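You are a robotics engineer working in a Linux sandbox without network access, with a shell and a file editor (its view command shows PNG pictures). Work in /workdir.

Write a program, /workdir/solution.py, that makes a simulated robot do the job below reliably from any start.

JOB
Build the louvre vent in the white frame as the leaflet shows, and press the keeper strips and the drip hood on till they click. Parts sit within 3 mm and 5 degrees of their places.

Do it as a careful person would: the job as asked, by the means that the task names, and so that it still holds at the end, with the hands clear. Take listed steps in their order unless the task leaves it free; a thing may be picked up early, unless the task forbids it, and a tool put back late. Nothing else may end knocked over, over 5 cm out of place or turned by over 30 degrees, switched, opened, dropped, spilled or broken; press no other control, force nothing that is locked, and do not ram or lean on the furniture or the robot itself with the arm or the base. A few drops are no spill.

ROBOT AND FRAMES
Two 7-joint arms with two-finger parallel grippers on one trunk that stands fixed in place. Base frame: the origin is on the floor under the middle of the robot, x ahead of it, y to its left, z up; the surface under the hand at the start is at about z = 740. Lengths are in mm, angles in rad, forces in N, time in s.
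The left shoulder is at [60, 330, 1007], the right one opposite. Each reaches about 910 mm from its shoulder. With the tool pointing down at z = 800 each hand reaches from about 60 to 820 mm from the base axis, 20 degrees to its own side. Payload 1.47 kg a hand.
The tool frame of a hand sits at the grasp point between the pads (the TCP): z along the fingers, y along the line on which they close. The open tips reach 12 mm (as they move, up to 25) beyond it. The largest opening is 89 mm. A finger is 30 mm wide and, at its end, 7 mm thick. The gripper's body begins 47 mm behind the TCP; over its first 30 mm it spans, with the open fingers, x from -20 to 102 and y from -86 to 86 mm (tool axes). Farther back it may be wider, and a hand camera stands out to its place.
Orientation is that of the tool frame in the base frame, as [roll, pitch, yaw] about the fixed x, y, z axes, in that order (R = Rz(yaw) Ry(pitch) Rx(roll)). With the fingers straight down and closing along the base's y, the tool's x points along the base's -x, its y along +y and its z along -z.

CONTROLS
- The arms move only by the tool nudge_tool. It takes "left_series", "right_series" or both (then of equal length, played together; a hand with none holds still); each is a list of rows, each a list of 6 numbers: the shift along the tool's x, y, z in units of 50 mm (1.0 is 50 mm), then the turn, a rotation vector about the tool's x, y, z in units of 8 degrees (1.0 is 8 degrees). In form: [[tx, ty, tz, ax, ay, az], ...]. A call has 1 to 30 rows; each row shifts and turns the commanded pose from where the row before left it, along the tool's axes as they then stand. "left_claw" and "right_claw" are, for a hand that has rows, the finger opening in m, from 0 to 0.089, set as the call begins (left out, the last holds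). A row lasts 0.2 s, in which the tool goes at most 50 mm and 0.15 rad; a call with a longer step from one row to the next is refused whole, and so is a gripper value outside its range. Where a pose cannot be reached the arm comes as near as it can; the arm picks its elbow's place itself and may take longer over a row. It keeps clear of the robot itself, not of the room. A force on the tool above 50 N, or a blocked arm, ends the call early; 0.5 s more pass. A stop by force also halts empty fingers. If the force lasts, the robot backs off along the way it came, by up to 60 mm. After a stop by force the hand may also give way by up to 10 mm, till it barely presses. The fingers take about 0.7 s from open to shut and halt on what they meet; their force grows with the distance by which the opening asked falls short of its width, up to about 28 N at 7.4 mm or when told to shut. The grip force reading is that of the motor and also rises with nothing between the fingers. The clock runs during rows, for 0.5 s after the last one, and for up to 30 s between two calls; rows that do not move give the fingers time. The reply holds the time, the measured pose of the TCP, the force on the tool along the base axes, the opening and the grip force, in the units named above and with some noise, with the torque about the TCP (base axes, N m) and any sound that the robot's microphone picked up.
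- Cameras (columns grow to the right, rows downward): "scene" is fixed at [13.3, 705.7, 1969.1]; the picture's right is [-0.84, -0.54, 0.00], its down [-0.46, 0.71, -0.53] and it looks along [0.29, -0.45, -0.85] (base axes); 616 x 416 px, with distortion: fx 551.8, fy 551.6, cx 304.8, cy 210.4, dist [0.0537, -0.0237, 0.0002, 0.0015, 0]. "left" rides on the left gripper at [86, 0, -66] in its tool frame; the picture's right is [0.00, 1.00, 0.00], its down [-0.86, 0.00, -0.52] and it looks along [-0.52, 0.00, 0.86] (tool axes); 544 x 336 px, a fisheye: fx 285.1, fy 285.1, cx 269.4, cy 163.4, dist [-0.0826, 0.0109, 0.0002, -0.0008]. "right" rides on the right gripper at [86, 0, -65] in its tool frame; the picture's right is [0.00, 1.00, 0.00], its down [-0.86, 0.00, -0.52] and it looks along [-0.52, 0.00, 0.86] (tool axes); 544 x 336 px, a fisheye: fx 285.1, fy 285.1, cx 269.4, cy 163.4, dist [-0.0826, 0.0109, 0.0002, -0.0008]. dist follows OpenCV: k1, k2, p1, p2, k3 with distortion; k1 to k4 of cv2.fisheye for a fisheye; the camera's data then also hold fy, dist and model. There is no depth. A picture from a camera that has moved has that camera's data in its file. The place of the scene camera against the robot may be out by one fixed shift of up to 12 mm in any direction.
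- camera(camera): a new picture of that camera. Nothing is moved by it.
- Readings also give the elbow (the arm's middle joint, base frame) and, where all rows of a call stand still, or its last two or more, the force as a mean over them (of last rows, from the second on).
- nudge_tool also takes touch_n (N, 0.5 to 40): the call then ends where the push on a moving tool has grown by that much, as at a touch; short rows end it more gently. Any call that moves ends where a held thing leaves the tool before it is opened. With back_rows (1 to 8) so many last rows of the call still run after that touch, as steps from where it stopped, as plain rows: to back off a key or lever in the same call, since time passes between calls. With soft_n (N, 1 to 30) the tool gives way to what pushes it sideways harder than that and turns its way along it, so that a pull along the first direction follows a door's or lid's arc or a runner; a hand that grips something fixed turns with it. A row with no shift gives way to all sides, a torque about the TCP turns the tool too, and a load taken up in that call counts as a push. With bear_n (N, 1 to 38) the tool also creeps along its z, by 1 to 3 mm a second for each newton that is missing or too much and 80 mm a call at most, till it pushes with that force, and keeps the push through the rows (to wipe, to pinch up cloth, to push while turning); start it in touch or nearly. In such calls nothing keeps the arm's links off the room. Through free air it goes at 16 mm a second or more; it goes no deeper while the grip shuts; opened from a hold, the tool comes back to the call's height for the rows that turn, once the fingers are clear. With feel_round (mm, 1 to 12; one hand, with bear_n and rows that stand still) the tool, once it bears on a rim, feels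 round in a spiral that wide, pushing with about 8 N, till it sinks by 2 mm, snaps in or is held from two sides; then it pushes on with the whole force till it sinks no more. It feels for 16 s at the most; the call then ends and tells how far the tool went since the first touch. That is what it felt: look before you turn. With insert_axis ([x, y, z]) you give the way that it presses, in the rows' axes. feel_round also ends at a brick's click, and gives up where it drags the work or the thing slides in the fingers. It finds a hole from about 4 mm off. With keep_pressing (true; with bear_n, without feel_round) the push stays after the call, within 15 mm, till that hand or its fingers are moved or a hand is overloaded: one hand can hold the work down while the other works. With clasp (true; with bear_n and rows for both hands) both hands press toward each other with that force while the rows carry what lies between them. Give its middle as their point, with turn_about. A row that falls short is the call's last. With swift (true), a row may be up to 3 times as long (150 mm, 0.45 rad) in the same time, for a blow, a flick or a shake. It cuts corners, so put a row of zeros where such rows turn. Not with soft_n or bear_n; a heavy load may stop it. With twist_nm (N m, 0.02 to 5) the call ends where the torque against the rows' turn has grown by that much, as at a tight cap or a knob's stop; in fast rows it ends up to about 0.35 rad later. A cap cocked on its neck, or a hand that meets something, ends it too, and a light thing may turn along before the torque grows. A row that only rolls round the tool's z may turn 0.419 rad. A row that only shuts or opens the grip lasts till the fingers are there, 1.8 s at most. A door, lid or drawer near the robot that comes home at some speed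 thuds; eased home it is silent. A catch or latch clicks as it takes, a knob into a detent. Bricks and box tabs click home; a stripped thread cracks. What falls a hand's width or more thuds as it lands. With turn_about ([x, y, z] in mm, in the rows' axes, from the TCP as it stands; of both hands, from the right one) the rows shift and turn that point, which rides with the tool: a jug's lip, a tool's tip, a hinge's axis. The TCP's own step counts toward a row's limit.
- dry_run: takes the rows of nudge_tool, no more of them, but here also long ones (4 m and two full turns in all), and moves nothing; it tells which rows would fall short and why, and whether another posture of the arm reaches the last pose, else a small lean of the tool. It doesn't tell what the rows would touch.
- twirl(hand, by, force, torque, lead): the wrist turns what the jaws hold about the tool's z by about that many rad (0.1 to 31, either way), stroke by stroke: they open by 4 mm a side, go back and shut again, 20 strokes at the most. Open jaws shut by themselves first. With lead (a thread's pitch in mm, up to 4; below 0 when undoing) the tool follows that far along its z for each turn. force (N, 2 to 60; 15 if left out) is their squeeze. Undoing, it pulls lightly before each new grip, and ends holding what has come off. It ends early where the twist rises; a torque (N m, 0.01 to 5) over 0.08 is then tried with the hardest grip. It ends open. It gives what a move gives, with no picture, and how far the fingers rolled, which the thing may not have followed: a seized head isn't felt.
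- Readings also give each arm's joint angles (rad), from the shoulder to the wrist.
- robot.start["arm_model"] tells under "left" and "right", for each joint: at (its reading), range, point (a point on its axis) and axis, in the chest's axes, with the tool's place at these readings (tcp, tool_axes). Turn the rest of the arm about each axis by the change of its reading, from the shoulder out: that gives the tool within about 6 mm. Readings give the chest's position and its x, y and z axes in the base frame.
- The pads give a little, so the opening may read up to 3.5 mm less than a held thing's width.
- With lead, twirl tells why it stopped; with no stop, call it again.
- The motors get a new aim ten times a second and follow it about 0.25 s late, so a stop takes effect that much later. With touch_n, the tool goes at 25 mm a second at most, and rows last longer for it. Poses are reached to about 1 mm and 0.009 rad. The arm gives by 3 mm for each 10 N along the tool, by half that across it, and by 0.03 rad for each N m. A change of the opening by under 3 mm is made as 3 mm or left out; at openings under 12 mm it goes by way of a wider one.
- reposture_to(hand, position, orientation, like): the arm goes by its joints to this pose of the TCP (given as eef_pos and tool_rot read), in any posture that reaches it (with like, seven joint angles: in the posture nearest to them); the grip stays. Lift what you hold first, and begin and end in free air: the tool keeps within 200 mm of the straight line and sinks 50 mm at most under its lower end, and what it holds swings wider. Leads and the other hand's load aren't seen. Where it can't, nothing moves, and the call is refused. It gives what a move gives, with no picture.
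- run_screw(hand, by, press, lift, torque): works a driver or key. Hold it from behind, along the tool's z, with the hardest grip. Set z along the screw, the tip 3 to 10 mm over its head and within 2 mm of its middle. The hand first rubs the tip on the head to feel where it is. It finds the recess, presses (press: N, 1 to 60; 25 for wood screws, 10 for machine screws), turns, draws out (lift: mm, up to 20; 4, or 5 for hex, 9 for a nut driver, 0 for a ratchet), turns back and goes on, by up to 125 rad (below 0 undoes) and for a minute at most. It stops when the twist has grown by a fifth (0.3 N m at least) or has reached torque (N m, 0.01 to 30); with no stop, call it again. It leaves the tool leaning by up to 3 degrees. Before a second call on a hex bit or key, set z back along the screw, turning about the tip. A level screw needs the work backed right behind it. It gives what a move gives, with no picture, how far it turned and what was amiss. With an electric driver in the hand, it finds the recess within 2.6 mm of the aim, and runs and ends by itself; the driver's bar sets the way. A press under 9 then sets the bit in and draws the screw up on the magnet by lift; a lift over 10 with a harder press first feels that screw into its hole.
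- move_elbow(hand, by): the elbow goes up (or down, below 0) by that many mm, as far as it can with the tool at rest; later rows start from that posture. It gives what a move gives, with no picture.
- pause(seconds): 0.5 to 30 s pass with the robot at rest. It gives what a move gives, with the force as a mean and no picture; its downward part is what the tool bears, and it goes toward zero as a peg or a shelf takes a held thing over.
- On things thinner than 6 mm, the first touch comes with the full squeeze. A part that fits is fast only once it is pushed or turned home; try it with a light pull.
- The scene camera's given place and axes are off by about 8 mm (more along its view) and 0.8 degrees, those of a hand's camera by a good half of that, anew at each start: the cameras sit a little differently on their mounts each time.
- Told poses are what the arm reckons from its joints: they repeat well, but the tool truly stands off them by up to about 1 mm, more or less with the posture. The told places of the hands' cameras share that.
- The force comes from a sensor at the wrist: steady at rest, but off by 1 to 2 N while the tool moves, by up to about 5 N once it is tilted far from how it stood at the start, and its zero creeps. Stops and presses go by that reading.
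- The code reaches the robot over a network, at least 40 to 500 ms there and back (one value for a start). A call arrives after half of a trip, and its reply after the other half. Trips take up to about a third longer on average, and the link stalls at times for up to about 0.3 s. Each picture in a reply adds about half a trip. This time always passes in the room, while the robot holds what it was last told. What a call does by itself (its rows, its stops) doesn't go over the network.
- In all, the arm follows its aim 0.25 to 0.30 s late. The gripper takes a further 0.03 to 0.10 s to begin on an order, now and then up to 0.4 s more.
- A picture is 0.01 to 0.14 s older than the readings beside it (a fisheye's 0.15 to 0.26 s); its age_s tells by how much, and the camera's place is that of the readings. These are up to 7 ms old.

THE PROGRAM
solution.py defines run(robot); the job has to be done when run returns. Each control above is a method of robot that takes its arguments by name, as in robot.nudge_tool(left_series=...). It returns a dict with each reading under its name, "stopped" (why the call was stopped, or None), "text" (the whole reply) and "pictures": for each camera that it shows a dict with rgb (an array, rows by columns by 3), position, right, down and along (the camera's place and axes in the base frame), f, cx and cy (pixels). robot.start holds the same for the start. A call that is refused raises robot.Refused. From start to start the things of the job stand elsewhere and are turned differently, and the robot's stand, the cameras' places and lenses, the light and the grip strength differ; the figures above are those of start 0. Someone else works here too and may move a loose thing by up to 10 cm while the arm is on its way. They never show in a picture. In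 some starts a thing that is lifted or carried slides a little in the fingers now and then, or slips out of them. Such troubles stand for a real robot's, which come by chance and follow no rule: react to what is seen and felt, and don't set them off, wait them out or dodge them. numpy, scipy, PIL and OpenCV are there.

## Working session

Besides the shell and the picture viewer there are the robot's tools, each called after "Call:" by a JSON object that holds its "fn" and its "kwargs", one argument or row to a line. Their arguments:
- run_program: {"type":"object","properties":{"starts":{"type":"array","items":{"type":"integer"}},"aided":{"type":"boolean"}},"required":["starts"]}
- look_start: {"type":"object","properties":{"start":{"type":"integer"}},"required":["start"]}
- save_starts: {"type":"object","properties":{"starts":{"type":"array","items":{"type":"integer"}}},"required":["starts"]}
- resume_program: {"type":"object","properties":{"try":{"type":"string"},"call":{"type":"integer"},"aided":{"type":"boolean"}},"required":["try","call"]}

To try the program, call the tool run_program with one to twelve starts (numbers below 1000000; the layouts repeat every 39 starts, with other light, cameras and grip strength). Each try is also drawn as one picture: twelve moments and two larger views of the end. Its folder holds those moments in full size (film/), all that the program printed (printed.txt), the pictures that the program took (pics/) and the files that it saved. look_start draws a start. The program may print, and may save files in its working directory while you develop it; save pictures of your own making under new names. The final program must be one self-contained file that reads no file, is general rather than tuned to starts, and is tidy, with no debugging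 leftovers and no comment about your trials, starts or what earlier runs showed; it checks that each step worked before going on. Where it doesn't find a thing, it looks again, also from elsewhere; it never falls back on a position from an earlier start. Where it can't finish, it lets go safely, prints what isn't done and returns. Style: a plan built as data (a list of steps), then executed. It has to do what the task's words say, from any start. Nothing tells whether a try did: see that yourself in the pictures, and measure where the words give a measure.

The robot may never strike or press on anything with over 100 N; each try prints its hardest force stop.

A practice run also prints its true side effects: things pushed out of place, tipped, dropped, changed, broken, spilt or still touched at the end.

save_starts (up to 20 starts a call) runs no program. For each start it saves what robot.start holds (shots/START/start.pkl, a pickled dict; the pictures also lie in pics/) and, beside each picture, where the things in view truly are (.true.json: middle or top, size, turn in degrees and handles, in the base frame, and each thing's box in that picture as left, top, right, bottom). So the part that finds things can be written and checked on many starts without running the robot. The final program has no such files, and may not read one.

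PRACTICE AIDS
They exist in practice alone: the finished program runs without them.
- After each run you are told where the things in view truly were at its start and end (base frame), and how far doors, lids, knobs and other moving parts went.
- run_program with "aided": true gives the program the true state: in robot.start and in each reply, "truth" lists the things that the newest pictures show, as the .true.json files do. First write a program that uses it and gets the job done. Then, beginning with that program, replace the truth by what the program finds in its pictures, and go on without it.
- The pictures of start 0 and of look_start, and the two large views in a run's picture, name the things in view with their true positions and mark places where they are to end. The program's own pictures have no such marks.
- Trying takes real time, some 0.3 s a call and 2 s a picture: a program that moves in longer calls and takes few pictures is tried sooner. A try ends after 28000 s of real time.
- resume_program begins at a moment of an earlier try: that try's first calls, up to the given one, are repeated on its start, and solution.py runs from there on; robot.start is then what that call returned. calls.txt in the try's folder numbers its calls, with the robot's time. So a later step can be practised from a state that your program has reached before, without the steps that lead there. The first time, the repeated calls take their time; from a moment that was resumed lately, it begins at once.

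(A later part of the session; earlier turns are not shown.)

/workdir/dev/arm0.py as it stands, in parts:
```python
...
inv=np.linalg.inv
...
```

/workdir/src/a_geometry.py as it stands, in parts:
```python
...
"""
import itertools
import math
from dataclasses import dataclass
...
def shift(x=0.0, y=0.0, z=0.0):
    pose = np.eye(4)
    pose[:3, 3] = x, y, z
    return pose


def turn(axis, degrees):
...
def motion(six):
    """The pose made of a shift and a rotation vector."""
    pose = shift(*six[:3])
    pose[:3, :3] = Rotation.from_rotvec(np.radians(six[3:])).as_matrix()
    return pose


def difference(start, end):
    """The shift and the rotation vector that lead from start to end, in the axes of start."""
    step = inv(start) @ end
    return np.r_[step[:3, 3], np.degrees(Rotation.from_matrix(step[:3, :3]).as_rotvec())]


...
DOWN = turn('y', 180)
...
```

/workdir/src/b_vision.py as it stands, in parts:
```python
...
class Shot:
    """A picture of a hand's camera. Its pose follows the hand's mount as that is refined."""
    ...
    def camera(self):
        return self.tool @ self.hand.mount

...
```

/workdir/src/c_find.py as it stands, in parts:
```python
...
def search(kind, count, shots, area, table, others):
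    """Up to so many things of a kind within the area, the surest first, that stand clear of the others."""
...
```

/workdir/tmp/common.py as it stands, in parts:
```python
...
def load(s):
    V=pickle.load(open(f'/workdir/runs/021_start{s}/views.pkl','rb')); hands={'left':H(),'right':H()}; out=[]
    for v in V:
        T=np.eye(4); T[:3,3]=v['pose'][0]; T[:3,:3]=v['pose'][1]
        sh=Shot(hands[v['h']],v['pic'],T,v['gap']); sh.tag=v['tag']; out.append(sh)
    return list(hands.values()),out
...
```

View /workdir/start0/pics/000_scene.png

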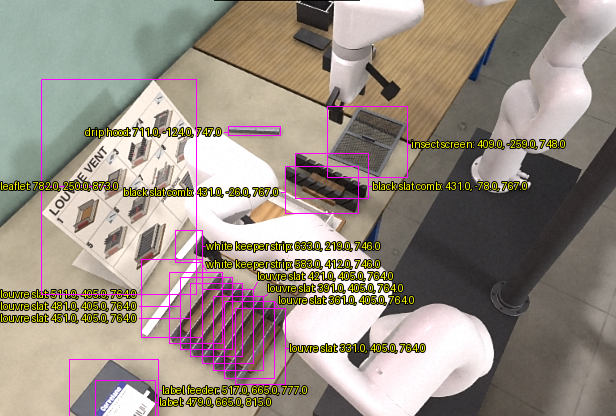

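```bash
cd /workdir && cat dev/e7.py; echo ------; cat dev/e11.py; echo -----; python3 -c "
import pickle
lay=pickle.load(open('tmp/lay.pkl','rb'))
print(type(lay))
for t in lay[1]: print(t)
"; ls runs/019_start1 runs/011_start1; head -c 1500 runs/011_start1/calls.txt
```

```text
FR=shift(565.5,135,740)
def screen(L,R):
    G=shift(z=6.5+tip(3))@TDOWN@turn('z',90)
    P=shift(520,-265,740)@turn('z',67-90); Q=FR@shift(z=13)
    cands=[(f,g) for f in (0,180) for g in (0,180)]
    def c(fg):
        qs=[best('right',T[:3,3],T[:3,:3]) for T in (P@turn('z',fg[0])@G,Q@turn('z',fg[1])@G)]
        return 1e9 if any(q is None for q in qs) else sum(cost('right',q) for q in qs)
    f,g=min(cands,key=c); print(f,g,c((f,g)))
    A=P@turn('z',f)@G; B=Q@turn('z',g)@G
    R.over(A); R.claw(25); R.go(shift(z=12)@A,tag='pre'); R.snap('screen pre'); R.go(A,touch_n=4,step=4,tag='down'); R.claw(0); R.rest(tag='held')
    R.go(shift(z=20)@A,step=10); R.rest(tag='up'); R.snap('screen held')
    L.watch((565,135,790),-90,30,260)
    R.over(B); R.go(shift(z=52)@B,tag='above'); L.snap('screen above'); R.snap('screen above')
    R.go(shift(z=-3)@B,touch_n=3,step=3,tag='in'); R.rest(tag='rest'); L.snap('screen in')
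    R.claw(20); R.rise(); R.jump(shift(400,-300,1000)@TDOWN)
def comb(L,R,y,side):
    G=shift(z=46.9-16+tip(12))@TDOWN
    A=shift(531,y,744)@G; B=FR@shift(0,side*88,13)@G
    L.over(A); L.claw(30); L.go(shift(z=22)@A,tag='pre'); L.go(A,touch_n=4,step=4,tag='down'); L.claw(0); L.rest(tag='held')
    L.go(shift(z=25)@A,step=10); L.rest(tag='up'); L.snap('comb held')
    L.over(B,920); L.go(shift(z=50)@B,tag='above'); R.watch((565,135+side*88,810),90,20,220);R.snap('comb above'); L.snap('comb above')
    L.go(shift(z=-3)@B,touch_n=3,step=3,tag='in'); L.rest(tag='rest'); R.snap('comb in')
    L.claw(24); L.rise(); R.snap('comb free'); R.rise(); R.jump(shift(400,-300,1000)@TDOWN)
def run(robot):
    b=Bot(robot); L=Arm(b,'left'); R=Arm(b,'right')
    screen(L,R)
    comb(L,R,-26,1); comb(L,R,-78,-1)
------
def truth(b,h,name):
    rep=b.r.camera(camera=h); t=rep['truth']
    t=t['things'] if isinstance(t,dict) else t
    return [x for x in t if x['name']==name]
def run(robot):
    b=Bot(robot); L=Arm(b,'left'); R=Arm(b,'right')
    R.over(shift(350,-350,1000)@TDOWN)
    L.over(shift(540,300,1100)@TDOWN)
    S=sorted(truth(b,'left','louvre slat'),key=lambda t:-t['centre'][0])
    x0=np.median([t['centre'][0] for t in S]); y0=np.median([t['centre'][1] for t in S])
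    FR=shift(x0+44.5,y0-270,740); G=shift(z=38-14+tip(3))@TDOWN
    def near(p): return min(truth(b,'left','louvre slat'),key=lambda t:np.linalg.norm(np.array(t['centre'])-p))
    def inhand(tag):
        L.rest(); c=(L.pose@inv(G)@shift(z=19))[:3,3]; t=near(c); d=L.pose[:3,:3].T@(t['centre']-c)
        if abs(d).max()>1.5 or L.rd('grip_force')<5 or L.rd('finger_gap')<1: print('  ',i,tag,'t',b.last['time_s'],'d',d,t['centre'],t['yaw'],t['tilt'],t['size'],L.rd('finger_gap'))
        return L.rd('finger_gap')>1
    for i in range(12):
        x=x0+90-30*(i%7)
        A=shift(x,y0,745)@turn('z',90)@G
        L.over(A,880); L.go(shift(z=20)@A,claw=14,still=2)
        t=near(np.array([x,y0,764]))
        if abs(t['centre'][1]-y0)>1.5: print('  ',i,'moved',t['centre'],t['yaw'],t['tilt'])
        if abs(t['centre'][0]-x)>3: print('  ',i,'not there'); continue
        A=shift(x,t['centre'][1],745)@turn('z',90)@G
        L.go(shift(z=20)@A); L.go(A,step=8); L.claw(0,tag=None)
        if not inhand('shut'): continue
        L.go(shift(z=45)@A,step=10)
        if not inhand('up'): continue
        M=FR@shift(0,0,59.9)@turn('y',-35)@turn('z',90)@shift(z=15)@G
        L.over(M,850)
        if not inhand('carried'): continue
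        L.go(M)
        if not inhand('down'): continue
        L.over(A,850)
        if not inhand('back'): continue
        L.go(shift(z=25)@A); L.go(A,touch_n=4,step=5); L.claw(14,tag=None)
-----
<class 'dict'>
{'name': 'insect screen', 'centre': [520.0, -265.0, 748.0], 'size': [156.0, 212.0, 17.0], 'yaw': 67.0, 'tilt': 0, 'foot_top_z': [740.0, 757.0], 'box': [-8, 85, 44, 195]}
{'name': 'black slat comb', 'centre': [531.0, -26.0, 767.0], 'size': [12.0, 213.0, 47.0], 'yaw': -90.0, 'tilt': 0, 'foot_top_z': [744.0, 791.0], 'box': [45, 93, 98, 213]}
{'name': 'black slat comb', 'centre': [531.0, -78.0, 767.0], 'size': [12.0, 213.0, 47.0], 'yaw': -90.0, 'tilt': 0, 'foot_top_z': [744.0, 791.0], 'box': [29, 96, 81, 211]}
{'name': 'louvre slat', 'centre': [431.0, 405.0, 764.0], 'size': [188.0, 3.0, 38.0], 'yaw': -90.0, 'tilt': 0, 'foot_top_z': [745.0, 783.0], 'box': [252, 84, 396, 99]}
{'name': 'louvre slat', 'centre': [461.0, 405.0, 764.0], 'size': [188.0, 3.0, 38.0], 'yaw': -90.0, 'tilt': 0, 'foot_top_z': [745.0, 783.0], 'box': [253, 104, 392, 119]}
{'name': 'louvre slat', 'centre': [491.0, 405.0, 764.0], 'size': [188.0, 3.0, 38.0], 'yaw': -90.0, 'tilt': 0, 'foot_top_z': [745.0, 783.0], 'box': [253, 124, 388, 139]}
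{'name': 'louvre slat', 'centre': [521.0, 405.0, 764.0], 'size': [188.0, 3.0, 38.0], 'yaw': -90.0, 'tilt': 0, 'foot_top_z': [745.0, 783.0], 'box': [254, 142, 384, 157]}
{'name': 'louvre slat', 'centre': [551.0, 405.0, 764.0], 'size': [188.0, 3.0, 38.0], 'yaw': -90.0, 'tilt': 0, 'foot_top_z': [745.0, 783.0], 'box': [254, 161, 381, 176]}
{'name': 'louvre slat', 'centre': [581.0, 405.0, 764.0], 'size': [188.0, 3.0, 38.0], 'yaw': -90.0, 'tilt': 0, 'foot_top_z': [745.0, 783.0], 'box': [255, 177, 377, 193]}
{'name': 'louvre slat', 'centre': [611.0, 405.0, 764.0], 'size': [188.0, 3.0, 38.0], 'yaw': -90.0, 'tilt': 0, 'foot_top_z': [745.0, 783.0], 'box': [255, 191, 373, 208]}
{'name': 'white keeper strip', 'centre': [660.0, 409.0, 746.0], 'size': [19.0, 212.0, 12.0], 'yaw': 6.0, 'tilt': 0, 'foot_top_z': [740.0, 752.0], 'box': [253, 205, 372, 225]}
{'name': 'white keeper strip', 'centre': [767.0, 430.0, 746.0], 'size': [19.0, 212.0, 12.0], 'yaw': -23.0, 'tilt': 0, 'foot_top_z': [740.0, 752.0], 'box': [268, 232, 364, 271]}
{'name': 'drip hood', 'centre': [746.0, -222.0, 747.0], 'size': [148.0, 25.0, 15.0], 'yaw': 14.0, 'tilt': 0, 'foot_top_z': [740.0, 755.0], 'box': [37, 201, 71, 250]}
{'name': 'label', 'centre': [579.0, 665.0, 815.0], 'size': [76.0, 90.0, 0.0], 'yaw': -90.0, 'tilt': 0, 'foot_top_z': [814.0, 816.0], 'box': [439, 174, 486, 219]}
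runs/011_start1:
calls.txt
film
film.png
pics
printed.txt
solution.py
views.pkl

runs/019_start1:
calls.txt
film
film.png
pics
printed.txt
solution.py
views.pkl
1 5.9 s reposture_to
2 7.5 s nudge_tool
3 8.7 s nudge_tool
4 10.1 s pause
5 10.2 s camera
6 11.6 s nudge_tool
7 12.9 s nudge_tool
8 14.2 s pause
9 15.3 s nudge_tool
10 16.6 s pause
11 17.9 s pause
12 18.1 s camera
13 20.8 s reposture_to
14 21.7 s nudge_tool
15 23.2 s nudge_tool
16 25.6 s reposture_to
17 26.7 s nudge_tool
18 28.0 s pause
19 28.2 s camera
20 29.6 s pause
21 29.8 s camera
22 34.7 s nudge_tool
23 36.0 s pause
24 37.3 s pause
25 37.5 s camera
26 38.7 s nudge_tool
27 40.0 s nudge_tool
28 46.4 s reposture_to
29 51.5 s reposture_to
30 52.8 s nudge_tool
31 54.0 s nudge_tool
32 55.9 s nudge_tool
33 57.0 s nudge_tool
34 58.3 s pause
35 59.7 s nudge_tool
36 60.9 s pause
37 62.2 s pause
38 62.4 s camera
39 63.8 s nudge_tool
40 65.9 s reposture_to
41 67.0 s nudge_tool
42 72.8 s reposture_to
43 73.8 s nudge_tool
44 75.2 s pause
45 75.3 s camera
46 76.7 s pause
47 76.9 s camera
48 81.5 s nudge_tool
49 82.8 s pause
50 84.1 s pause
51 84.3 s camera
52 85.5 s nudge_tool
53 86.8 s nudge_tool
54 88.1 s pause
55 88.4 s camera
56 89.4 s nudge_tool
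57 95.2 s reposture_to
58 97.4 s reposture_to
59 98.5 s nudge_tool
60 99.8 s nudge_tool
61 101.7 s nudge_tool
62 102.9 s nudge_tool
63 104.1 s pause
64 105.5 s nudge_tool
65 106.8 s pause
66 108.1 s pause
67 108.3 s camera
68 110.5 s nudge_tool
69 111.7 s reposture_to
70 112.8 s nudge_tool
71 118.1 s reposture_to
72 119.0 s nudge_tool
73 120.4 s pause
74 120.6 s camera
75 122.0 s pause
76 122.2 s camera
77 126.7 s nudge_tool
78 128.0 s pa
```

```bash
cd /workdir && python3 -c "
import pickle,numpy as np
lay=pickle.load(open('tmp/lay.pkl','rb'))
ab={'insect screen':'S','black slat comb':'C','white keeper strip':'K','drip hood':'H','leaflet':'L','label feeder':'F'}
for s in range(39):
    T=lay[s]; S=[t['centre'] for t in T if t['name']=='louvre slat']
    print(s,'F(%d,%d)'%(np.median([p[0] for p in S])+45,np.median([p[1] for p in S])-270),' '.join('%s(%d,%d,%d)'%(ab[t['name']],t['centre'][0],t['centre'][1],t['yaw']) for t in sorted(T,key=lambda t:t['name']) if t['name'] in ab))
print(set(t['name'] for s in range(39) for t in lay[s]))
"
```

```text
0 F(466,135) C(431,-26,-90) C(431,-78,-90) H(711,-124,-152) S(409,-259,4) F(517,665,-90) L(782,250,-83) K(583,412,2) K(633,219,0)
1 F(566,135) C(531,-26,-90) C(531,-78,-90) H(746,-222,14) S(520,-265,67) K(660,409,6) K(767,430,-23)
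2 F(516,-65) C(481,-226,-90) C(360,-28,-2) H(747,-405,-26) S(458,-440,-162) K(602,220,-2) K(666,262,-10)
3 F(516,-15) C(481,-176,-90) C(689,-276,-100) H(801,-333,2) S(468,-431,-168) K(634,250,3) K(768,356,155)
4 F(516,35) C(481,-126,-90) C(344,114,-179) H(645,-194,-91) S(453,-289,-91) F(567,565,-90) L(843,-69,-91) K(615,315,4) K(821,305,-144)
5 F(516,85) C(481,-76,-90) C(481,-128,-90) H(689,-172,95) S(573,-287,-179) L(852,-24,-88) K(610,384,5) K(789,375,179)
6 F(516,85) C(526,-51,93) C(481,-128,-90) H(714,-279,141) S(439,-287,32) L(841,23,-104) K(614,413,4) K(767,414,-165)
7 F(616,-15) C(581,-176,-90) C(581,-228,-90) H(867,-238,179) S(677,-447,13) K(716,249,-5) K(869,326,118)
8 F(516,-15) C(481,-176,-90) C(481,-228,-90) H(781,-325,-2) S(518,-367,85) F(567,515,-90) K(619,256,3) K(690,304,-7)
9 F(516,-15) C(706,92,-177) C(481,-228,-90) H(804,-321,-141) S(487,-405,-148) K(610,272,-6) K(666,329,-179)
10 F(516,-15) C(481,-176,-90) C(481,-228,-90) H(669,-282,-74) S(485,-402,115) F(567,515,-90) K(612,237,-9) K(678,258,-4)
11 F(466,85) C(636,-21,-172) C(431,-128,-90) H(677,-276,-152) S(381,-296,-10) F(517,615,-90) L(803,106,-86) K(634,455,-104) K(648,234,2)
12 F(566,35) C(531,-126,-90) C(531,-178,-90) H(746,-201,-84) S(533,-399,10) K(666,327,3) K(792,422,176)
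13 F(516,-65) C(481,-226,-90) C(481,-278,-90) H(757,-356,115) S(484,-484,-32) F(567,465,-90) K(611,207,9) K(682,141,10)
14 F(466,135) C(431,-26,-90) C(431,-78,-90) H(632,-27,-114) S(618,-253,98) F(517,665,-90) L(798,161,-88) K(565,411,0) K(635,439,-5)
15 F(516,85) C(481,-76,-90) C(714,-83,-92) H(864,-186,159) S(484,-300,55) K(643,384,12) K(710,178,176)
16 F(616,85) C(581,-76,-90) C(581,-128,-90) H(772,-155,-143) S(561,-251,-97) K(722,398,-3) K(849,430,-48)
17 F(566,35) C(531,-126,-90) C(620,-258,165) H(738,-255,100) S(471,-361,-12) K(680,299,-15) K(716,27,177)
18 F(566,35) C(639,-242,172) C(760,-132,6) H(706,-262,-86) S(480,-329,-179) F(617,565,-90) K(802,321,-102) K(753,145,-12)
19 F(616,35) C(581,-126,-90) C(581,-178,-90) H(852,-291,-157) S(552,-389,-151) K(706,286,0) K(798,307,-180)
20 F(566,-15) C(531,-176,-90) C(531,-228,-90) H(839,-332,18) S(599,-404,96) K(663,260,1) K(717,274,-2)
21 F(466,35) C(431,-126,-90) C(431,-178,-90) H(658,-301,-70) S(479,-376,-92) L(811,53,-102) K(558,332,-179) K(712,367,-114)
22 F(566,135) C(531,-26,-90) C(531,-78,-90) H(756,42,79) S(531,-286,-119) K(386,514,-2) K(722,334,-166)
23 F(566,-15) C(531,-176,-90) C(656,-315,-178) H(764,-332,29) S(510,-434,-151) F(617,515,-90) K(662,292,2) K(803,295,75)
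24 F(466,35) C(426,-102,-88) C(431,-178,-90) H(700,-240,7) S(417,-359,-58) K(635,392,56) K(644,182,-6)
25 F(516,-15) C(481,-176,-90) C(481,-228,-90) H(643,-253,-109) S(443,-438,161) K(612,266,-4) K(704,25,176)
26 F(466,-65) C(641,-220,0) C(431,-278,-90) H(724,-384,-14) S(450,-464,118) K(562,199,-8) K(650,93,175)
27 F(566,35) C(531,-126,-90) C(531,-178,-90) H(782,-321,-13) S(514,-388,125) K(665,322,-3) K(818,394,-13)
28 F(516,35) C(481,-126,-90) C(362,71,174) H(709,-240,-126) S(530,-371,16) K(627,328,4) K(702,312,-7)
29 F(566,-65) C(400,-44,168) C(460,-314,26) H(704,-227,60) S(724,-432,-72) K(697,227,18) K(732,-10,178)
30 F(616,-65) C(769,-168,-6) C(581,-278,-90) H(747,-384,109) S(556,-429,137) K(716,261,4) K(785,207,-2)
31 F(516,85) C(481,-76,-90) C(481,-128,-90) H(753,-211,-166) S(496,-337,-127) K(605,347,-2) K(745,378,-107)
32 F(666,135) C(631,-26,-90) C(631,-78,-90) H(818,-29,75) S(593,-279,147) K(766,430,-4) K(917,471,-84)
33 F(616,-15) C(547,-300,-91) C(581,-228,-90) H(726,-268,-89) S(555,-430,77) K(709,128,87) K(806,286,-106)
34 F(616,-65) C(581,-226,-90) C(581,-278,-90) H(733,-370,-6) S(520,-470,1) K(710,230,-4) K(886,193,-71)
35 F(616,-15) C(581,-176,-90) C(581,-228,-90) H(797,-233,20) S(553,-338,-92) K(707,243,-8) K(779,239,-11)
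36 F(466,35) C(431,-126,-90) C(431,-178,-90) H(685,-286,151) S(441,-347,57) K(554,290,1) K(660,218,-7)
37 F(516,-15) C(481,-176,-90) C(481,-228,-90) H(692,-238,59) S(523,-366,168) F(567,515,-90) K(618,236,-6) K(710,286,175)
38 F(666,35) C(631,-126,-90) C(631,-178,-90) H(738,-293,92) S(590,-326,-175) K(766,370,-171) K(891,238,17)
{'mailer right inner wall', 'label', 'insect screen', 'black slat comb', 'leaflet', 'drip hood', 'label feeder', 'louvre slat', 'white keeper strip', 'mailer right front ear'}
```

```bash
cd /workdir && cat > src/d_robot.py <<'EOF'


# ---------------------------------------------------------------- arms and hands

UPPER_ARM, FOREARM = np.array([52.5, 0, 293]), np.array([-77.5, 0, 342.5])
WRIST, TOOL_LENGTH = np.array([-76, 0, 97.0]), 149.8
JOINT_LOW = np.array([-3.054, -2.024, -3.054, 0.76, -3.054, -1.658, -3.054])
JOINT_HIGH = np.array([3.054, 2.059, 3.054, 3.159, 3.054, 3.106, 3.054])
CAMERA_TILT = 31.06
CAMERA_MOUNT = shift(86.5, 0, -66.4) @ turn('y', -CAMERA_TILT) @ turn('z', 90)
ROW_UNITS = np.array([50, 50, 50, 8, 8, 8])
WIDE_OPEN = 89


class Trouble(Exception):
    """Something did not go as planned."""


def about(axis, angles):
    """Rotation matrices for an array of joint angles."""
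    i, j = {'y': (2, 0), 'z': (0, 1)}[axis]
    matrices = np.tile(np.eye(3), np.shape(angles) + (1, 1))
    matrices[..., i, i] = matrices[..., j, j] = np.cos(angles)
    matrices[..., j, i], matrices[..., i, j] = np.sin(angles), -np.sin(angles)
    return matrices


def wrapped(angles):
    return (angles + np.pi) % (2 * np.pi) - np.pi


def camera_at(position, azimuth, tilt):
    """The tool pose that puts the camera at the position, tilted from straight down toward the azimuth."""
    facing = turn('z', azimuth) @ turn('y', CAMERA_TILT - tilt) @ DOWN
    return shift(*position) @ facing @ shift(*-CAMERA_MOUNT[:3, 3])


class Arm:
    """The kinematics of one arm."""

    def __init__(self, side):
        self.side, self.outward = side, 1 if side == 'left' else -1
        self.shoulder = np.array([60, 330 * self.outward, 1007.0])
        self.signs = np.array([-self.outward, 1] * 4)[:7]

    def chain(self, joints):
        """The tool's pose and the places of elbow and wrist, for one posture or many."""
        angles = (joints * self.signs).T
        upper = about('z', angles[0]) @ about('y', angles[1]) @ about('z', angles[2])
        fore = upper @ about('y', angles[3])
        flange = fore @ about('z', angles[4]) @ about('y', angles[5])
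        elbow = self.shoulder + upper @ UPPER_ARM
        wrist = elbow + fore @ FOREARM
        tool = np.tile(np.eye(4), joints.shape[:-1] + (1, 1))
        tool[..., :3, :3] = flange @ about('z', angles[6] + np.pi)
        tool[..., :3, 3] = wrist + flange @ (WRIST + [0, 0, TOOL_LENGTH])
        return tool, elbow, wrist

    def postures(self, tool):
        """Joint angles that give the tool this pose, for a close series of angles of the last joint."""
        q7 = np.linspace(-3.05, 3.05, 240)
        flange = tool[:3, :3] @ about('z', -q7 - np.pi)
        reach = tool[:3, 3] - flange @ (WRIST + [0, 0, TOOL_LENGTH]) - self.shoulder
        bend = ((reach ** 2).sum(1) - UPPER_ARM @ UPPER_ARM - FOREARM @ FOREARM) / (2 * norm(UPPER_ARM) * norm(FOREARM))
        q4 = math.atan2(*UPPER_ARM[::2]) - math.atan2(*FOREARM[::2]) + np.arccos(np.clip(bend, -1, 1))
        in_forearm, in_flange = about('y', -q4) @ UPPER_ARM + FOREARM, np.einsum('nji,nj->ni', flange, reach)
        sine = -in_flange[:, 1] / in_forearm[:, 0]
        fits = (abs(bend) < 1) & (abs(sine) < 1)
        q4, q7, flange, in_forearm, in_flange, sine = (v[fits] for v in (q4, q7, flange, in_forearm, in_flange, sine))
        found = []
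        for q5 in (np.arcsin(sine), wrapped(np.pi - np.arcsin(sine))):
            q6 = wrapped(np.arctan2(np.cos(q5) * in_forearm[:, 0], in_forearm[:, 2])
                         - np.arctan2(in_flange[:, 0], in_flange[:, 2]))
            upper = flange @ about('y', -q6) @ about('z', -q5) @ about('y', -q4)
            for s in (1, -1):
                q1, q2 = np.arctan2(s * upper[:, 1, 2], s * upper[:, 0, 2]), s * np.arccos(upper[:, 2, 2].clip(-1, 1))
                found.append(np.c_[q1, q2, np.arctan2(s * upper[:, 2, 1], -s * upper[:, 2, 0]), q4, q5, q6, q7])
        joints = np.vstack(found) * self.signs
        return joints[((joints > JOINT_LOW) & (joints < JOINT_HIGH)).all(1)]

    def strain(self, joints):
        """How awkward postures are: near the joints' limits, twisted, or with a low elbow."""
        margin = np.minimum(joints - JOINT_LOW, JOINT_HIGH - joints)
        sag = np.maximum(0, 1200 - self.chain(joints)[1][..., 2]) / 150
        return np.maximum(0, 0.5 - margin) ** 2 @ [20, 20, 20, 10, 20, 20, 20] + sag ** 2 \
            + joints ** 2 @ [0.1, 0, 0.3, 0, 0.3, 0, 0]

    def course(self, *tools):
        """The strain of going through the poses in one posture, and the joint angles at the first of them."""
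        joints, worst = None, 0.0
        for tool in reversed(tools):
            options = self.postures(tool)
            if joints is not None:
                options = options[abs(options - joints).max(1) < 0.9]
            if len(options) == 0:
                return math.inf, None
            strain = self.strain(options)
            best = (strain + (0 if joints is None else 5 * ((options - joints) ** 2).sum(1))).argmin()
            joints, worst = options[best], max(worst, strain[best])
        return worst, joints


class Hand(Arm):
    """One hand of the robot. It keeps the pose last commanded (aim) and what it holds (load, in tool axes)."""

    def __init__(self, robot, side, readings):
        super().__init__(side)
        self.robot, self.readings = robot, readings
        self.aim, self.load, self.clicks = self.pose, None, 0
        self.mount, self.calibrated = CAMERA_MOUNT, False
        self.rest = self.course(shift(300, 560 * self.outward, 1080) @ turn('z', -40 * self.outward) @ DOWN)[1]

    def reading(self, name):
        return np.array(self.readings[f'{self.side}_{name}'], float)

    @property
    def pose(self):
        pose = shift(*self.reading('eef_pos'))
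        pose[:3, :3] = Rotation.from_euler('xyz', self.reading('tool_rot')).as_matrix()
        return pose

    @property
    def gap(self):
        return float(self.reading('finger_gap'))

    def call(self, control, **arguments):
        """Works a control of the robot; gives the reason why it stopped early, or an empty text."""
        reply = getattr(self.robot, control)(**arguments)
        self.readings.update(reply)
        self.clicks += bool(re.search(r'heard.*(snap|click)', reply['text']))
        return reply['stopped'] or ''

    def give_up(self, reason):
        self.aim = self.pose
        raise Trouble(f'the {self.side} hand was stopped: {reason}')

    def move(self, goal, stride=40.0, touch=None, opening=None, still=0):
        """Goes straight to the goal, by stride mm a row; tells whether a touch of so many N ended the move."""
        start, way = self.aim, difference(self.aim, goal)
        count = max(1, math.ceil(norm(way[:3]) / stride), math.ceil(norm(way[3:]) / 7))
        poses = [start @ motion(way * k / count) for k in range(count + 1)] + [goal] * still
        rows = [(difference(a, b) / ROW_UNITS).round(6).tolist() for a, b in zip(poses, poses[1:])]
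        options = {'touch_n': touch} if touch else {}
        if opening is not None:
            options[f'{self.side}_claw'] = opening / 1000
        for first in range(0, len(rows), 30):
            reason = self.call('nudge_tool', **{f'{self.side}_series': rows[first:first + 30]}, **options)
            if touch and "row's line" in reason:
                done = difference(start, self.pose)[:3] @ way[:3] / (way[:3] @ way[:3])
                self.aim = start @ motion(way * np.clip(done, 0, 1))
                return True
            if reason:
                self.give_up(reason)
        self.aim = goal
        return False

    def correct(self, goal):
        """The aim that brings the tool to the goal, in view of how it now stands off its aim."""
        return goal @ inv(self.pose) @ self.aim

    def grip(self, opening):
        self.move(self.aim, opening=opening)

    def swing(self, joints):
        """Goes by the joints to a posture."""
        tool = self.chain(joints)[0]
        reason = self.call('reposture_to', hand=self.side, position=tool[:3, 3].tolist(), like=joints.tolist(),
                           orientation=Rotation.from_matrix(tool[:3, :3]).as_euler('xyz').tolist())
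        if reason:
            self.give_up(reason)
        self.aim = tool

    def feel(self):
        """Force and torque (N mm) on the tool at rest, in the base axes."""
        self.call('pause', seconds=0.6)
        return np.array([self.reading('ft_force'), 1000 * self.reading('torque')])

    def shoot(self):
        self.call('pause', seconds=0.6)
        return Shot(self, self.robot.camera(camera=self.side)['pictures'][self.side], self.pose, self.gap)
EOF
sed -i 's/^import itertools$/import functools\nimport itertools/; s/^import math$/import math\nimport re/' src/a_geometry.py
grep -h "TEXT" runs/01[1-4]_start1/printed.txt | cut -c1-330 | sort | uniq | awk 'NR%6==0' | head -20; grep -h -i "heard" runs/*/printed.txt | cut -c1-260 | head -5
```

```text
      TEXT 166.8 ['heard: snap']
      TEXT 206.5 ['heard: thud', 'stopped (right hand): the held thing left the tool; the commanded pose is now the measured one']
r jump p [ 743.2 -227.5  901.2] e [183.2  -97.5    1.2    0.18   0.2  112.89] F [ 0.2 -0.3  0.5] M [ 0.03  0.03 -0.01] g 0.0 22.9 stopped (right hand): the held thing left the tool; the commanded pose ['heard: thud']
```

```bash
cd /workdir && grep -h "TEXT" runs/0*/printed.txt | sed 's/TEXT [0-9.]* //; s/[0-9.]\+/N/g' | sort | uniq -c | sort -rn | cut -c1-420 | head; grep -h " in p\| rest p" runs/013_start1/printed.txt | cut -c1-230 | head -8; grep -h "cmd" runs/014_start1/printed.txt | head -14
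```

```text
    181       ['stops so far: N, the hardest at N N']
      1       ['heard: thud', 'stopped (right hand): the held thing left the tool; the commanded pose is now the measured one']
      1       ['heard: snap']
l in p [618.  134.6 826.1] e [-18.69  -0.4   27.48  -0.52  -0.1   -0.18] F [ 1.2 -0.7  0.2] M [0.06 0.29 0.07] g 2.9 24.8 stopped in row 11 (left hand): the force on the tool changed by as muc 
l rest p [618.  134.9 826.2] e [ 0.37 -0.1   0.36  0.    0.02 -0.3 ] F [ 1.4 -0.1  0.5] M [0.01 0.28 0.05] g 2.9 25.4  
l in p [607.  134.8 803.9] e [-2.69 -0.2   5.28 -0.11  0.02  0.1 ] F [ 0.7 -1.3  0.5] M [0.19 0.24 0.06] g 2.9 25.0 stopped in row 20 (left hand): the force on the tool changed by as muc 
l rest p [606.3 135.5 804. ] e [-0.03  0.5   0.57 -0.11  0.02  0.22] F [ 1.4 -1.3  0.2] M [0.19 0.24 0.12] g 2.9 24.7  
l in p [573.7 135.1 813.1] e [-8.99  0.1  14.48 -0.11  0.02 -0.13] F [ 0.9 -1.3  1.4] M [0.1  0.2  0.12] g 2.9 25.0 stopped in row 16 (left hand): the force on the tool changed by as muc 
l rest p [573.2 135.3 812.8] e [ 0.27  0.3   0.24 -0.23 -0.21 -0.13] F [ 1.9 -1.9  1.8] M [0.05 0.14 0.14] g 2.9 24.9  
l in p [552.8 134.8 803.6] e [-2.89 -0.2   4.98 -0.17  0.13 -0.01] F [ 1.4 -1.5  1. ] M [0.17 0.22 0.11] g 2.9 24.8 stopped in row 20 (left hand): the force on the tool changed by as muc 
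l rest p [552.7 134.8 803.6] e [ 0.3  -0.2   0.28 -0.17  0.13 -0.01] F [ 1.3 -1.5  0.7] M [0.16 0.22 0.11] g 2.9 25.0  
   cmd -1.4580342830305426 z -1.46 [ 2.9 -0.5  0. ] [0.   0.02 0.04]  
   cmd -2.4580342830305426 z -1.56 [ 0.6 -0.5  2.5] [-0.02  0.05  0.01]  
   cmd -3.4580342830305426 z -1.66 [-0.2 -0.1  4.8] [-0.01  0.09  0.  ]  
   cmd -4.458034283030543 z -1.66 [ 0.3 -0.4  6.1] [-0.02  0.07  0.01]  
   cmd -5.458034283030543 z -1.76 [-0.3 -0.2  8. ] [-0.02  0.1   0.  ]  
   cmd -6.458034283030543 z -1.66 [-1.   0.1 10. ] [-0.02  0.12  0.01]  
   cmd -7.458034283030543 z -1.66 [-2.1  0.2 11.9] [0.   0.13 0.  ]  
   cmd -8.458034283030543 z -1.86 [-3.1  0.5 14. ] [0.01 0.15 0.01]  
   cmd -9.458034283030543 z -1.96 [-2.5  0.1 15. ] [0.01 0.14 0.  ]  
   cmd -10.458034283030543 z -2.56 [-4.3  1.1 16.4] [ 0.02  0.2  -0.01]  
   cmd -11.458034283030543 z -2.56 [-5.3  1.4 18.4] [ 0.05  0.22 -0.01]  
   cmd -12.458034283030543 z -2.56 [-4.1  0.8 19.4] [0.02 0.26 0.  ]  
   cmd -13.458034283030543 z -2.56 [-5.   1.2 21.4] [0.02 0.29 0.01]  
   cmd -14.458034283030543 z -2.56 [-6.1  1.5 23.5] [0.03 0.29 0.  ]  
```

```bash
cd /workdir && grep -l "touch" runs/01[5-7]*/printed.txt; for d in 015 016 017; do echo == $d; grep -h "touch " runs/${d}_start1/printed.txt | cut -c1-200 | head -20; grep -h "G=shift" runs/${d}_start1/solution.py | tail -2; done
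```

```text
== 015
== 016
        G=shift(o,0,1.5+15*abs(math.sin(math.radians(t))))@turn('y',t)@shift(z=tip(25))@TDOWN
    G=shift(0,0,1.5+tip(25))@TDOWN
== 017
        G=shift(0,0,tip(33))@TDOWN
```

```bash
cd /workdir && for d in 015 016 017; do echo == $d; cat runs/${d}_start1/printed.txt | cut -c1-200 | tail -19; tail -22 runs/${d}_start1/solution.py | grep "G=\|for "; done; ls runs/017_start1 runs/018_start1
```

```text
== 015
   cmd -8.1 z -0.31 [-3.5  1.  12.9] [0.09 0.36 0.  ]  (["left joints allow a turn about the tool's z of: [0.524, -6.283]"], ["left joints allow a turn about the tool's z of"])
   cmd -10.1 z -0.31 [-5.2  1.6 16.2] [ 0.09  0.42 -0.01]  (["left joints allow a turn about the tool's z of: [0.524, -6.283]"], ["left joints allow a turn about the tool's z of"])
   cmd -12.1 z -0.31 [-6.8  2.1 19.6] [ 0.12  0.48 -0.01]  (["left joints allow a turn about the tool's z of: [0.524, -6.283]"], ["left joints allow a turn about the tool's z of"])
   cmd -14.1 z -0.41 [-8.5  2.7 23. ] [ 0.13  0.54 -0.01]  (["left joints allow a turn about the tool's z of: [0.524, -6.283]"], ["left joints allow a turn about the tool's z of"])
   cmd -16.1 z -0.51 [-10.2   3.3  26.2] [ 0.15  0.58 -0.02]  (["left joints allow a turn about the tool's z of: [0.524, -6.283]"], ["left joints allow a turn about the tool's z of"])
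   cmd -18.1 z -0.51 [-13.    3.2  29.9] [0.15 0.63 0.  ]  (["left joints allow a turn about the tool's z of: [0.524, -6.283]"], ["left joints allow a turn about the tool's z of"])
   cmd -20.1 z -0.61 [-14.8   3.8  33.3] [ 0.16  0.69 -0.01]  (["left joints allow a turn about the tool's z of: [0.524, -6.283]"], ["left joints allow a turn about the tool's z of"])
   cmd -22.1 z -0.61 [-16.4   4.4  36.6] [ 0.18  0.75 -0.01]  (["left joints allow a turn about the tool's z of: [0.524, -6.283]"], ["left joints allow a turn about the tool's z of"])
l in p [486.1 223.2 833.4] e [ 0.6  -0.3  11.99  0.09 -0.11 -0.21] F [0.7 0.  0.8] M [ 0.01  0.11 -0.01] g 0.0 21.9 stopped in row 10 (left hand): the force on the tool changed by as muc 
(["left joints allow a turn about the tool's z of: [0.873, -5.934]", "stopped in row 10 (left hand): the force on the tool changed by as much as was asked; the commanded pose now lies on the row's lin
   cmd -0.0 z -0.01 [ 0.5 -0.3  0.6] [ 0.03  0.11 -0.01]  (["left joints allow a turn about the tool's z of: [0.873, -5.934]"], ["left joints allow a turn about the tool's z of"])
   cmd -2.0 z -0.11 [-1.3  0.2  5.1] [0.05 0.16 0.01]  (["left joints allow a turn about the tool's z of: [0.873, -5.934]"], ["left joints allow a turn about the tool's z of"])
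   cmd -4.0 z -0.11 [-2.2  0.2  9.7] [0.03 0.21 0.02]  (["left joints allow a turn about the tool's z of: [0.873, -5.934]"], ["left joints allow a turn about the tool's z of"])
   cmd -6.0 z -0.11 [-4.7  0.6 14.8] [0.06 0.25 0.04]  (["left joints allow a turn about the tool's z of: [0.873, -5.934]"], ["left joints allow a turn about the tool's z of"])
   cmd -8.0 z -0.21 [-7.1  1.3 20.2] [0.09 0.29 0.05]  (["left joints allow a turn about the tool's z of: [0.873, -5.934]"], ["left joints allow a turn about the tool's z of"])
   cmd -10.0 z -0.41 [-9.5  2.3 25.5] [0.1  0.33 0.05]  (["left joints allow a turn about the tool's z of: [0.873, -5.934]"], ["left joints allow a turn about the tool's z of"])
   cmd -12.0 z -0.51 [-12.    3.1  30.8] [0.14 0.37 0.05]  (["left joints allow a turn about the tool's z of: [0.873, -5.934]"], ["left joints allow a turn about the tool's z of"])
   cmd -14.0 z -0.51 [-14.4   3.8  36. ] [0.16 0.41 0.05]  (["left joints allow a turn about the tool's z of: [0.873, -5.934]"], ["left joints allow a turn about the tool's z of"])
   cmd -16.0 z -0.61 [-17.9   3.7  42. ] [0.16 0.45 0.07]  (["left joints allow a turn about the tool's z of: [0.873, -5.934]"], ["left joints allow a turn about the tool's z of"])
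def extra(rep): return [l for l in rep['text'].split('\n') if not l.startswith(('left_','right_','time_s','chest'))],[k for k in rep if not k.startswith(('left_','right_','time_s','chest')) and k not in ('text','stopped','pictures')]
    for i in range(n):
    for x in (0,80,-80):
== 016
   cmd -5.7 z -4.85 [ 4.1 -0.4 -1.1] [ 0.03  0.02 -0.03] 
   cmd -7.2 z -4.85 [ 3.7 -0.2  0.3] [ 0.06  0.05 -0.03] 
   cmd -8.7 z -6.25 [3.5 0.1 1.9] [ 0.04  0.07 -0.02] 
   cmd -10.2 z -7.75 [3.6 0.  1.9] [ 0.04  0.03 -0.02] 
   cmd -11.7 z -8.75 [ 2.9 -0.4  3. ] [ 0.03  0.07 -0.02] 
   cmd -13.2 z -9.05 [3.1 0.2 4.2] [ 0.06  0.09 -0.03] 
   cmd -14.7 z -10.05 [2.9 0.5 5.9] [ 0.04  0.11 -0.01] 
   cmd -16.2 z -10.05 [1.4 1.  8.1] [ 0.05  0.18 -0.03] 
   cmd -17.7 z -10.05 [-0.4  1.6 11.1] [ 0.07  0.23 -0.02] 
   cmd -19.2 z -10.05 [-1.3  1.9 12.5] [ 0.07  0.26 -0.02] 
   cmd -20.7 z -10.05 [-3.1  2.5 15.5] [ 0.06  0.31 -0.02] 
   cmd -22.2 z -10.15 [-3.8  2.9 17. ] [ 0.06  0.36 -0.02] 
   cmd -23.7 z -10.15 [-5.7  3.3 19.9] [ 0.08  0.4  -0.03] 
   cmd -25.2 z -10.15 [-6.6  3.6 21.3] [ 0.07  0.42 -0.03] 
   cmd -26.7 z -10.15 [-8.3  4.3 24.1] [ 0.08  0.48 -0.04] 
   cmd -28.2 z -10.15 [-9.3  4.5 25.8] [ 0.1   0.5  -0.04] 
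   cmd -29.7 z -10.15 [-10.9   5.1  28.7] [ 0.1   0.58 -0.05] 
   cmd -31.2 z -10.15 [-11.7   5.4  30.1] [ 0.11  0.61 -0.04] 
l claw p [683.1 134.8 816. ] e [ 1.5  -0.2  21.8   0.    0.38 -0.1 ] F [1.1 0.4 1.8] M [ 0.07  0.1  -0.02] g 41.2 0.0  
        G=shift(o,0,1.5+15*abs(math.sin(math.radians(t))))@turn('y',t)@shift(z=tip(25))@TDOWN
        return G,[best('right',T[:3,3],T[:3,:3]) for T in (P@G,Q@G)]
    for t in (0,10,20,30,40):
        for o in (0,20,40): print(t,o,[q is not None for q in c(t,o)[1]],end='; ')
    G=shift(0,0,1.5+tip(25))@TDOWN
== 017
r claw p [ 745.8 -221.8  765.1] e [-0.2   0.2  -0.1   0.03  0.01 -0.1 ] F [ 0.1 -0.1  0.4] M [ 0.    0.03 -0.01] g 32.8 0.1  
r down p [ 745.5 -222.   764.7] e [-0.5   0.    4.25  0.03  0.01 -0.1 ] F [0.2 0.  1.1] M [-0.04  0.03  0.  ] g 32.8 0.0 stopped in row 8 (right hand): the force on the tool changed by as muc 
r pre p [ 745.5 -222.1  764.7] e [-0.5  -0.1   0.    0.03  0.01 -0.1 ] F [0.1 0.  0.6] M [-0.02  0.04 -0.01] g 32.8 0.1  
r claw p [ 747.3 -221.3  769.4] e [ 1.3   0.7   4.7   0.21 -0.48  0.01] F [ 0.1 -0.6  6.3] M [ 0.05  0.07 -0.01] g 20.8 15.1  
r up p [ 745.4 -222.   789.6] e [0.  0.  0.1 0.  0.  0. ] F [-0.2 -0.5  0.2] M [ 0.05 -0.03  0.  ] g 16.8 0.2  
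r set p [ 745.5 -222.4  785. ] e [-0.5  -0.4  24.55 -0.03 -0.24 -0.1 ] F [ 0.3 -0.4  0.2] M [0.03 0.05 0.  ] g 16.8 0.0 stopped in row 4 (right hand): the force on the tool changed by as muc 
r claw p [ 745.6 -222.2  785.1] e [ 0.11 -0.2   0.1  -0.02  0.01 -0.02] F [ 0.3 -0.3  0.1] M [0.04 0.05 0.  ] g 32.8 0.1  
r down p [ 746.3 -221.9  777.9] e [ 0.3   0.1  17.45 -0.03 -0.24  0.01] F [ 0.2 -0.6  0.5] M [0.09 0.03 0.  ] g 32.8 0.0 stopped in row 4 (right hand): the force on the tool changed by as muc 
r pre p [ 746.4 -221.9  778.3] e [ 0.4   0.1  -0.2  -0.03 -0.24 -0.1 ] F [ 0.2 -0.5  0.4] M [0.07 0.04 0.  ] g 32.8 0.0  
r claw p [ 745.9 -221.8  779.4] e [-0.1   0.2   0.9   0.09  0.02  0.01] F [ 0.2 -0.8  1.4] M [ 0.02 -0.01  0.01] g 21.6 0.3  
r up p [ 746.2 -222.1  789.6] e [ 0.2  -0.1   0.15  0.09  0.02  0.01] F [-0.2 -0.2  0. ] M [ 0.02 -0.03  0.  ] g 21.6 0.1  
r set p [ 745.7 -222.2  777.4] e [-0.3  -0.2  16.95  0.09  0.02  0.01] F [ 0.  -0.2  0.4] M [-0.02  0.01  0.01] g 21.6 0.1 stopped in row 7 (right hand): the force on the tool changed by as muc 
r claw p [ 745.8 -222.   778.4] e [-0.2   0.    1.    0.09  0.02  0.01] F [0.3 0.  0. ] M [0.   0.04 0.  ] g 32.8 0.1  
r down p [ 745.7 -221.9  764.8] e [-0.3   0.1   4.35  0.09  0.02  0.01] F [-0.1 -0.2  0.9] M [ 0.   -0.03 -0.01] g 32.8 0.1 stopped in row 8 (right hand): the force on the tool changed by as muc 
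r pre p [ 745.7 -221.9  764.8] e [-0.3   0.1   0.    0.09  0.02  0.01] F [-0.2 -0.2  0.8] M [ 0.   -0.02 -0.01] g 32.8 0.0  
r claw p [ 745.8 -221.7  765.3] e [-0.2   0.3   0.5   0.09  0.02  0.01] F [-0.9  0.   3.1] M [-0.02  0.21 -0.03] g 14.8 27.7  
r up p [ 745.9 -221.7  788.9] e [-0.1   0.3  -0.55  0.09  0.02  0.01] F [-0.2 -0.4 -0.1] M [ 0.04 -0.02 -0.01] g 14.8 28.1  
r set p [ 745.9 -221.8  765.5] e [-0.1   0.2   5.05  0.09  0.02  0.01] F [ 0.4 -0.1  0.6] M [-0.02  0.01  0.  ] g 14.8 28.6 stopped in row 10 (right hand): the force on the tool changed by as mu 
r claw p [ 745.9 -221.8  765.5] e [-0.1   0.2  -0.    0.09  0.02  0.01] F [0.2 0.  0.5] M [-0.01  0.03  0.  ] g 32.8 0.0  
    for i,(pre,ask) in enumerate([(0,22),(0,22),(0.5,22),(0,17),(-0.6,22),(0,0)]):
        G=shift(0,0,tip(33))@TDOWN
runs/017_start1:
calls.txt
film
film.png
pics
printed.txt
solution.py
views.pkl

runs/018_start1:
calls.txt
film
film.png
pics
printed.txt
solution.py
```

```bash
cd /workdir && for d in 018_start1 019_start1; do echo == $d; cat runs/$d/printed.txt | cut -c1-200 | head -20; tail -30 runs/$d/solution.py | grep "G=\|for "; done; grep -n "roll=\|pitch" dev/e10.py | head
```

```text
== 018_start1
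2 0 0 touch 0.4 -0.1 0.3 [-1.1 -0.2  3.1] 24.4 17.4 -> 17.9 1.4
2 0 0 touch 0.2 0.0 0.3 [ 0.5 -0.6  3. ] 24.8 18.0 -> 23.1 0.0
4 0 0 touch 0.4 -0.1 0.2 [-2.7 -0.4  5.9] 24.4 18.5 -> 24.4 18.1
4 0 0 touch 0.5 0.0 0.2 [-3.  -0.5  6. ] 24.4 17.4 -> 22.0 0.4
2 -0.7 0 touch 4.0 -0.9 -0.8 [0.9 0.6 2.6] 22.8 0.8 -> 22.4 0.1
2 -0.7 0 touch 0.5 0.0 0.6 [-1.2 -0.5  3.5] 24.4 17.8 -> 22.4 0.0
2 -1.5 0 touch 0.9 -0.1 1.8 [-1.  -0.3  3.5] 23.1 14.0 -> 22.4 0.5
2 -1.5 0 touch 0.9 -0.1 0.1 [-1.1 -0.6  3.5] 24.4 17.0 -> 21.6 0.0
2 0.7 0 touch 0.8 -0.1 1.8 [-1.2 -0.1  3.8] 23.1 13.4 -> 25.2 16.5
2 0 10 touch 0.4 0.0 0.5 [-1.  -0.4  3.2] 24.8 17.6 -> 22.0 0.0
2 0 10 touch 1.9 -1.6 1.6 [0.2 0.4 1.4] 22.4 10.7 -> 21.2 0.0
2 0 20 touch 0.4 0.0 3.6 [-0.8 -0.1  3.2] 21.6 22.7 -> 18.5 1.6
2 0 20 touch 0.3 -0.1 0.6 [-0.9  0.   3. ] 24.8 17.7 -> 18.9 3.1
2 0 30 touch 2.8 -0.3 -0.1 [1.  0.3 2.9] 23.1 1.6 -> 22.4 0.0
2 0 30 touch 0.2 -0.1 0.4 [-0.9 -0.7  3.4] 24.8 17.0 -> 18.9 3.0
0 0 30 touch 0.4 0.0 0.5 [ 0.4 -0.4  0.5] 24.8 18.4 -> 22.8 0.1
0 0 20 touch 1.6 0.3 4.1 [ 0.4 -0.6  0. ] 20.0 0.0 -> 21.6 0.2
0 0 10 touch 0.3 0.0 0.4 [0.4 0.  0.9] 24.8 18.0 -> 22.0 0.0
        rep=s.b.upd(s.b.r.reposture_to(hand=s.h,position=[float(v) for v in T[:3,3]],orientation=[float(v) for v in Rot.from_matrix(T[:3,:3]).as_euler('xyz')],like=[float(v) for v in q]))
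    for pre,roll,pitch in [(2,0,0),(2,0,0),(4,0,0),(4,0,0),(2,-0.7,0),(2,-0.7,0),(2,-1.5,0),(2,-1.5,0),(2,0.7,0),(2,0,10),(2,0,10),(2,0,20),(2,0,20),(2,0,30),(2,0,30),(0,0,30),(0,0,20),(0,0,10)]:
        G=turn('x',roll)@turn('z',fl)@shift(0,0,15*math.sin(math.radians(pitch)))@turn('y',-pitch)@shift(0,0,tip(33))@TDOWN
== 019_start1
7 0 0 touch 0.3 -0.2 0.5 [-4.1 -0.1  9.9] 24.4 17.8 -> [(24.4, 16.6), (24.4, 16.8), (19.2, 3.6)]
7 0 0 touch 0.3 -0.1 0.4 [-5.4 -0.7 10.2] 24.8 18.5 -> [(24.4, 17.6), (24.4, 17.0), (24.4, 17.7)]
12 0 0 touch 0.3 -0.2 0.5 [-6.8 -1.5 17.1] 24.8 18.1 -> [(22.4, 0.2)]
12 0 0 touch 0.0 -0.3 0.5 [-3.  -0.8 15.1] 25.2 16.7 -> [(25.2, 16.6), (25.2, 16.5), (25.2, 16.1)]
18 0 0 touch 0.2 -0.1 0.0 [-10.8  -2.1  25.4] 24.8 15.5 -> [(24.8, 14.6), (24.4, 14.5), (24.4, 14.2)]
18 0 0 touch 0.0 -0.7 0.4 [-7.5 -0.3 24. ] 24.8 17.7 -> [(24.4, 17.7), (24.4, 17.6), (24.4, 17.1)]
1 0 45 touch 0.1 0.0 0.2 [ 0.2 -0.4  2.4] 24.8 18.9 -> [(24.8, 18.6), (24.8, 18.5), (24.8, 18.2)]
1 0 45 touch 0.2 -0.1 0.1 [ 0.2 -0.3  2.5] 24.8 17.9 -> [(24.8, 18.2), (24.8, 18.2), (24.8, 17.6)]
1 0 58 touch 21.7 0.3 0.6 [ 0.6 -0.2  4.5] 22.0 0.0 -> [(22.0, 0.2)]
1 0 58 touch 21.4 1.1 1.4 [-0.1 -0.6  4.7] 22.0 0.1 -> [(22.0, 0.1)]
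1 5 0 touch 0.2 -0.1 1.2 [ 0.2 -0.6  2.7] 21.2 17.4 -> [(17.9, 8.9), (17.9, 8.5), (17.9, 8.5)]
1 5 0 touch 0.0 0.0 1.6 [ 0.4 -0.4  2.7] 20.8 15.6 -> [(19.2, 0.0)]
1 10 0 touch 0.2 -0.4 -0.4 [-0.6 -0.2  4. ] 20.4 16.9 -> [(16.4, 0.0)]
1 10 0 touch 0.1 -0.5 -0.2 [-0.9 -0.5  4.1] 20.0 16.5 -> [(16.8, 0.1)]
1 18 0 touch -0.1 -1.3 -1.7 [ 0.9 -1.3  3.4] 17.9 17.5 -> [(17.2, 15.0), (17.2, 15.1), (17.2, 15.4)]
1 18 0 touch -0.1 -1.4 -1.6 [-1.1 -0.7  4.1] 17.9 18.5 -> [(16.8, 16.2), (16.8, 15.3), (16.8, 15.9)]
1 25 0 touch 0.1 -2.7 -2.6 [-0.5 -0.8  3.6] 16.0 18.2 -> [(16.0, 18.4), (16.0, 17.9), (15.6, 18.1)]
1 25 0 touch -0.0 -2.3 -2.2 [ 1.2 -1.2  3.3] 16.0 16.3 -> [(16.0, 16.7), (16.0, 16.3), (15.6, 16.5)]
    return [x for x in t if x['name']==name]
    for pre,roll,pitch,ask in [(7,0,0,22),(7,0,0,22),(12,0,0,22),(12,0,0,22),(18,0,0,22),(18,0,0,22),(1,0,45,22),(1,0,45,22),(1,0,58,22),(1,0,58,22),(1,5,0,19),(1,5,0,19),(1,10,0,17),(1,10,0,17),(1,18,0,14),(1,18,0,14),(1,25,0,12),(1,25,0,12)]:
        G=shift(0,-12.5-3+op/2*math.cos(a),(op/2+6)*math.sin(a))@turn('x',roll)@turn('z',fl)@shift(0,0,15*math.sin(math.radians(pitch)))@turn('y',-pitch)@shift(0,0,tip(op))@TDOWN
            for i in range(2): R.rest(10); out.append((float(R.rd('finger_gap')),float(R.rd('grip_force'))))
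8:    for pre,roll,pitch,ask in [(7,0,0,22),(7,0,0,22),(12,0,0,22),(12,0,0,22),(18,0,0,22),(18,0,0,22),(1,0,45,22),(1,0,45,22),(1,0,58,22),(1,0,58,22),(1,5,0,19),(1,5,0,19),(1,10,0,17),(1,10,0,17),(1,18,0,14),(1,18,0,14),(1,25,0,12),(1,25,0,12)]:
12:        a=math.radians(roll); op=31 if roll==0 else 30
13:        G=shift(0,-12.5-3+op/2*math.cos(a),(op/2+6)*math.sin(a))@turn('x',roll)@turn('z',fl)@shift(0,0,15*math.sin(math.radians(pitch)))@turn('y',-pitch)@shift(0,0,tip(op))@TDOWN
24:            R.snap((pre,roll,pitch))
25:        print(pre,roll,pitch,'touch %.1f %.1f %.1f'%(z-A[2,3],z1-z,z2-z),F,g[0],g[1],'->',out)
```

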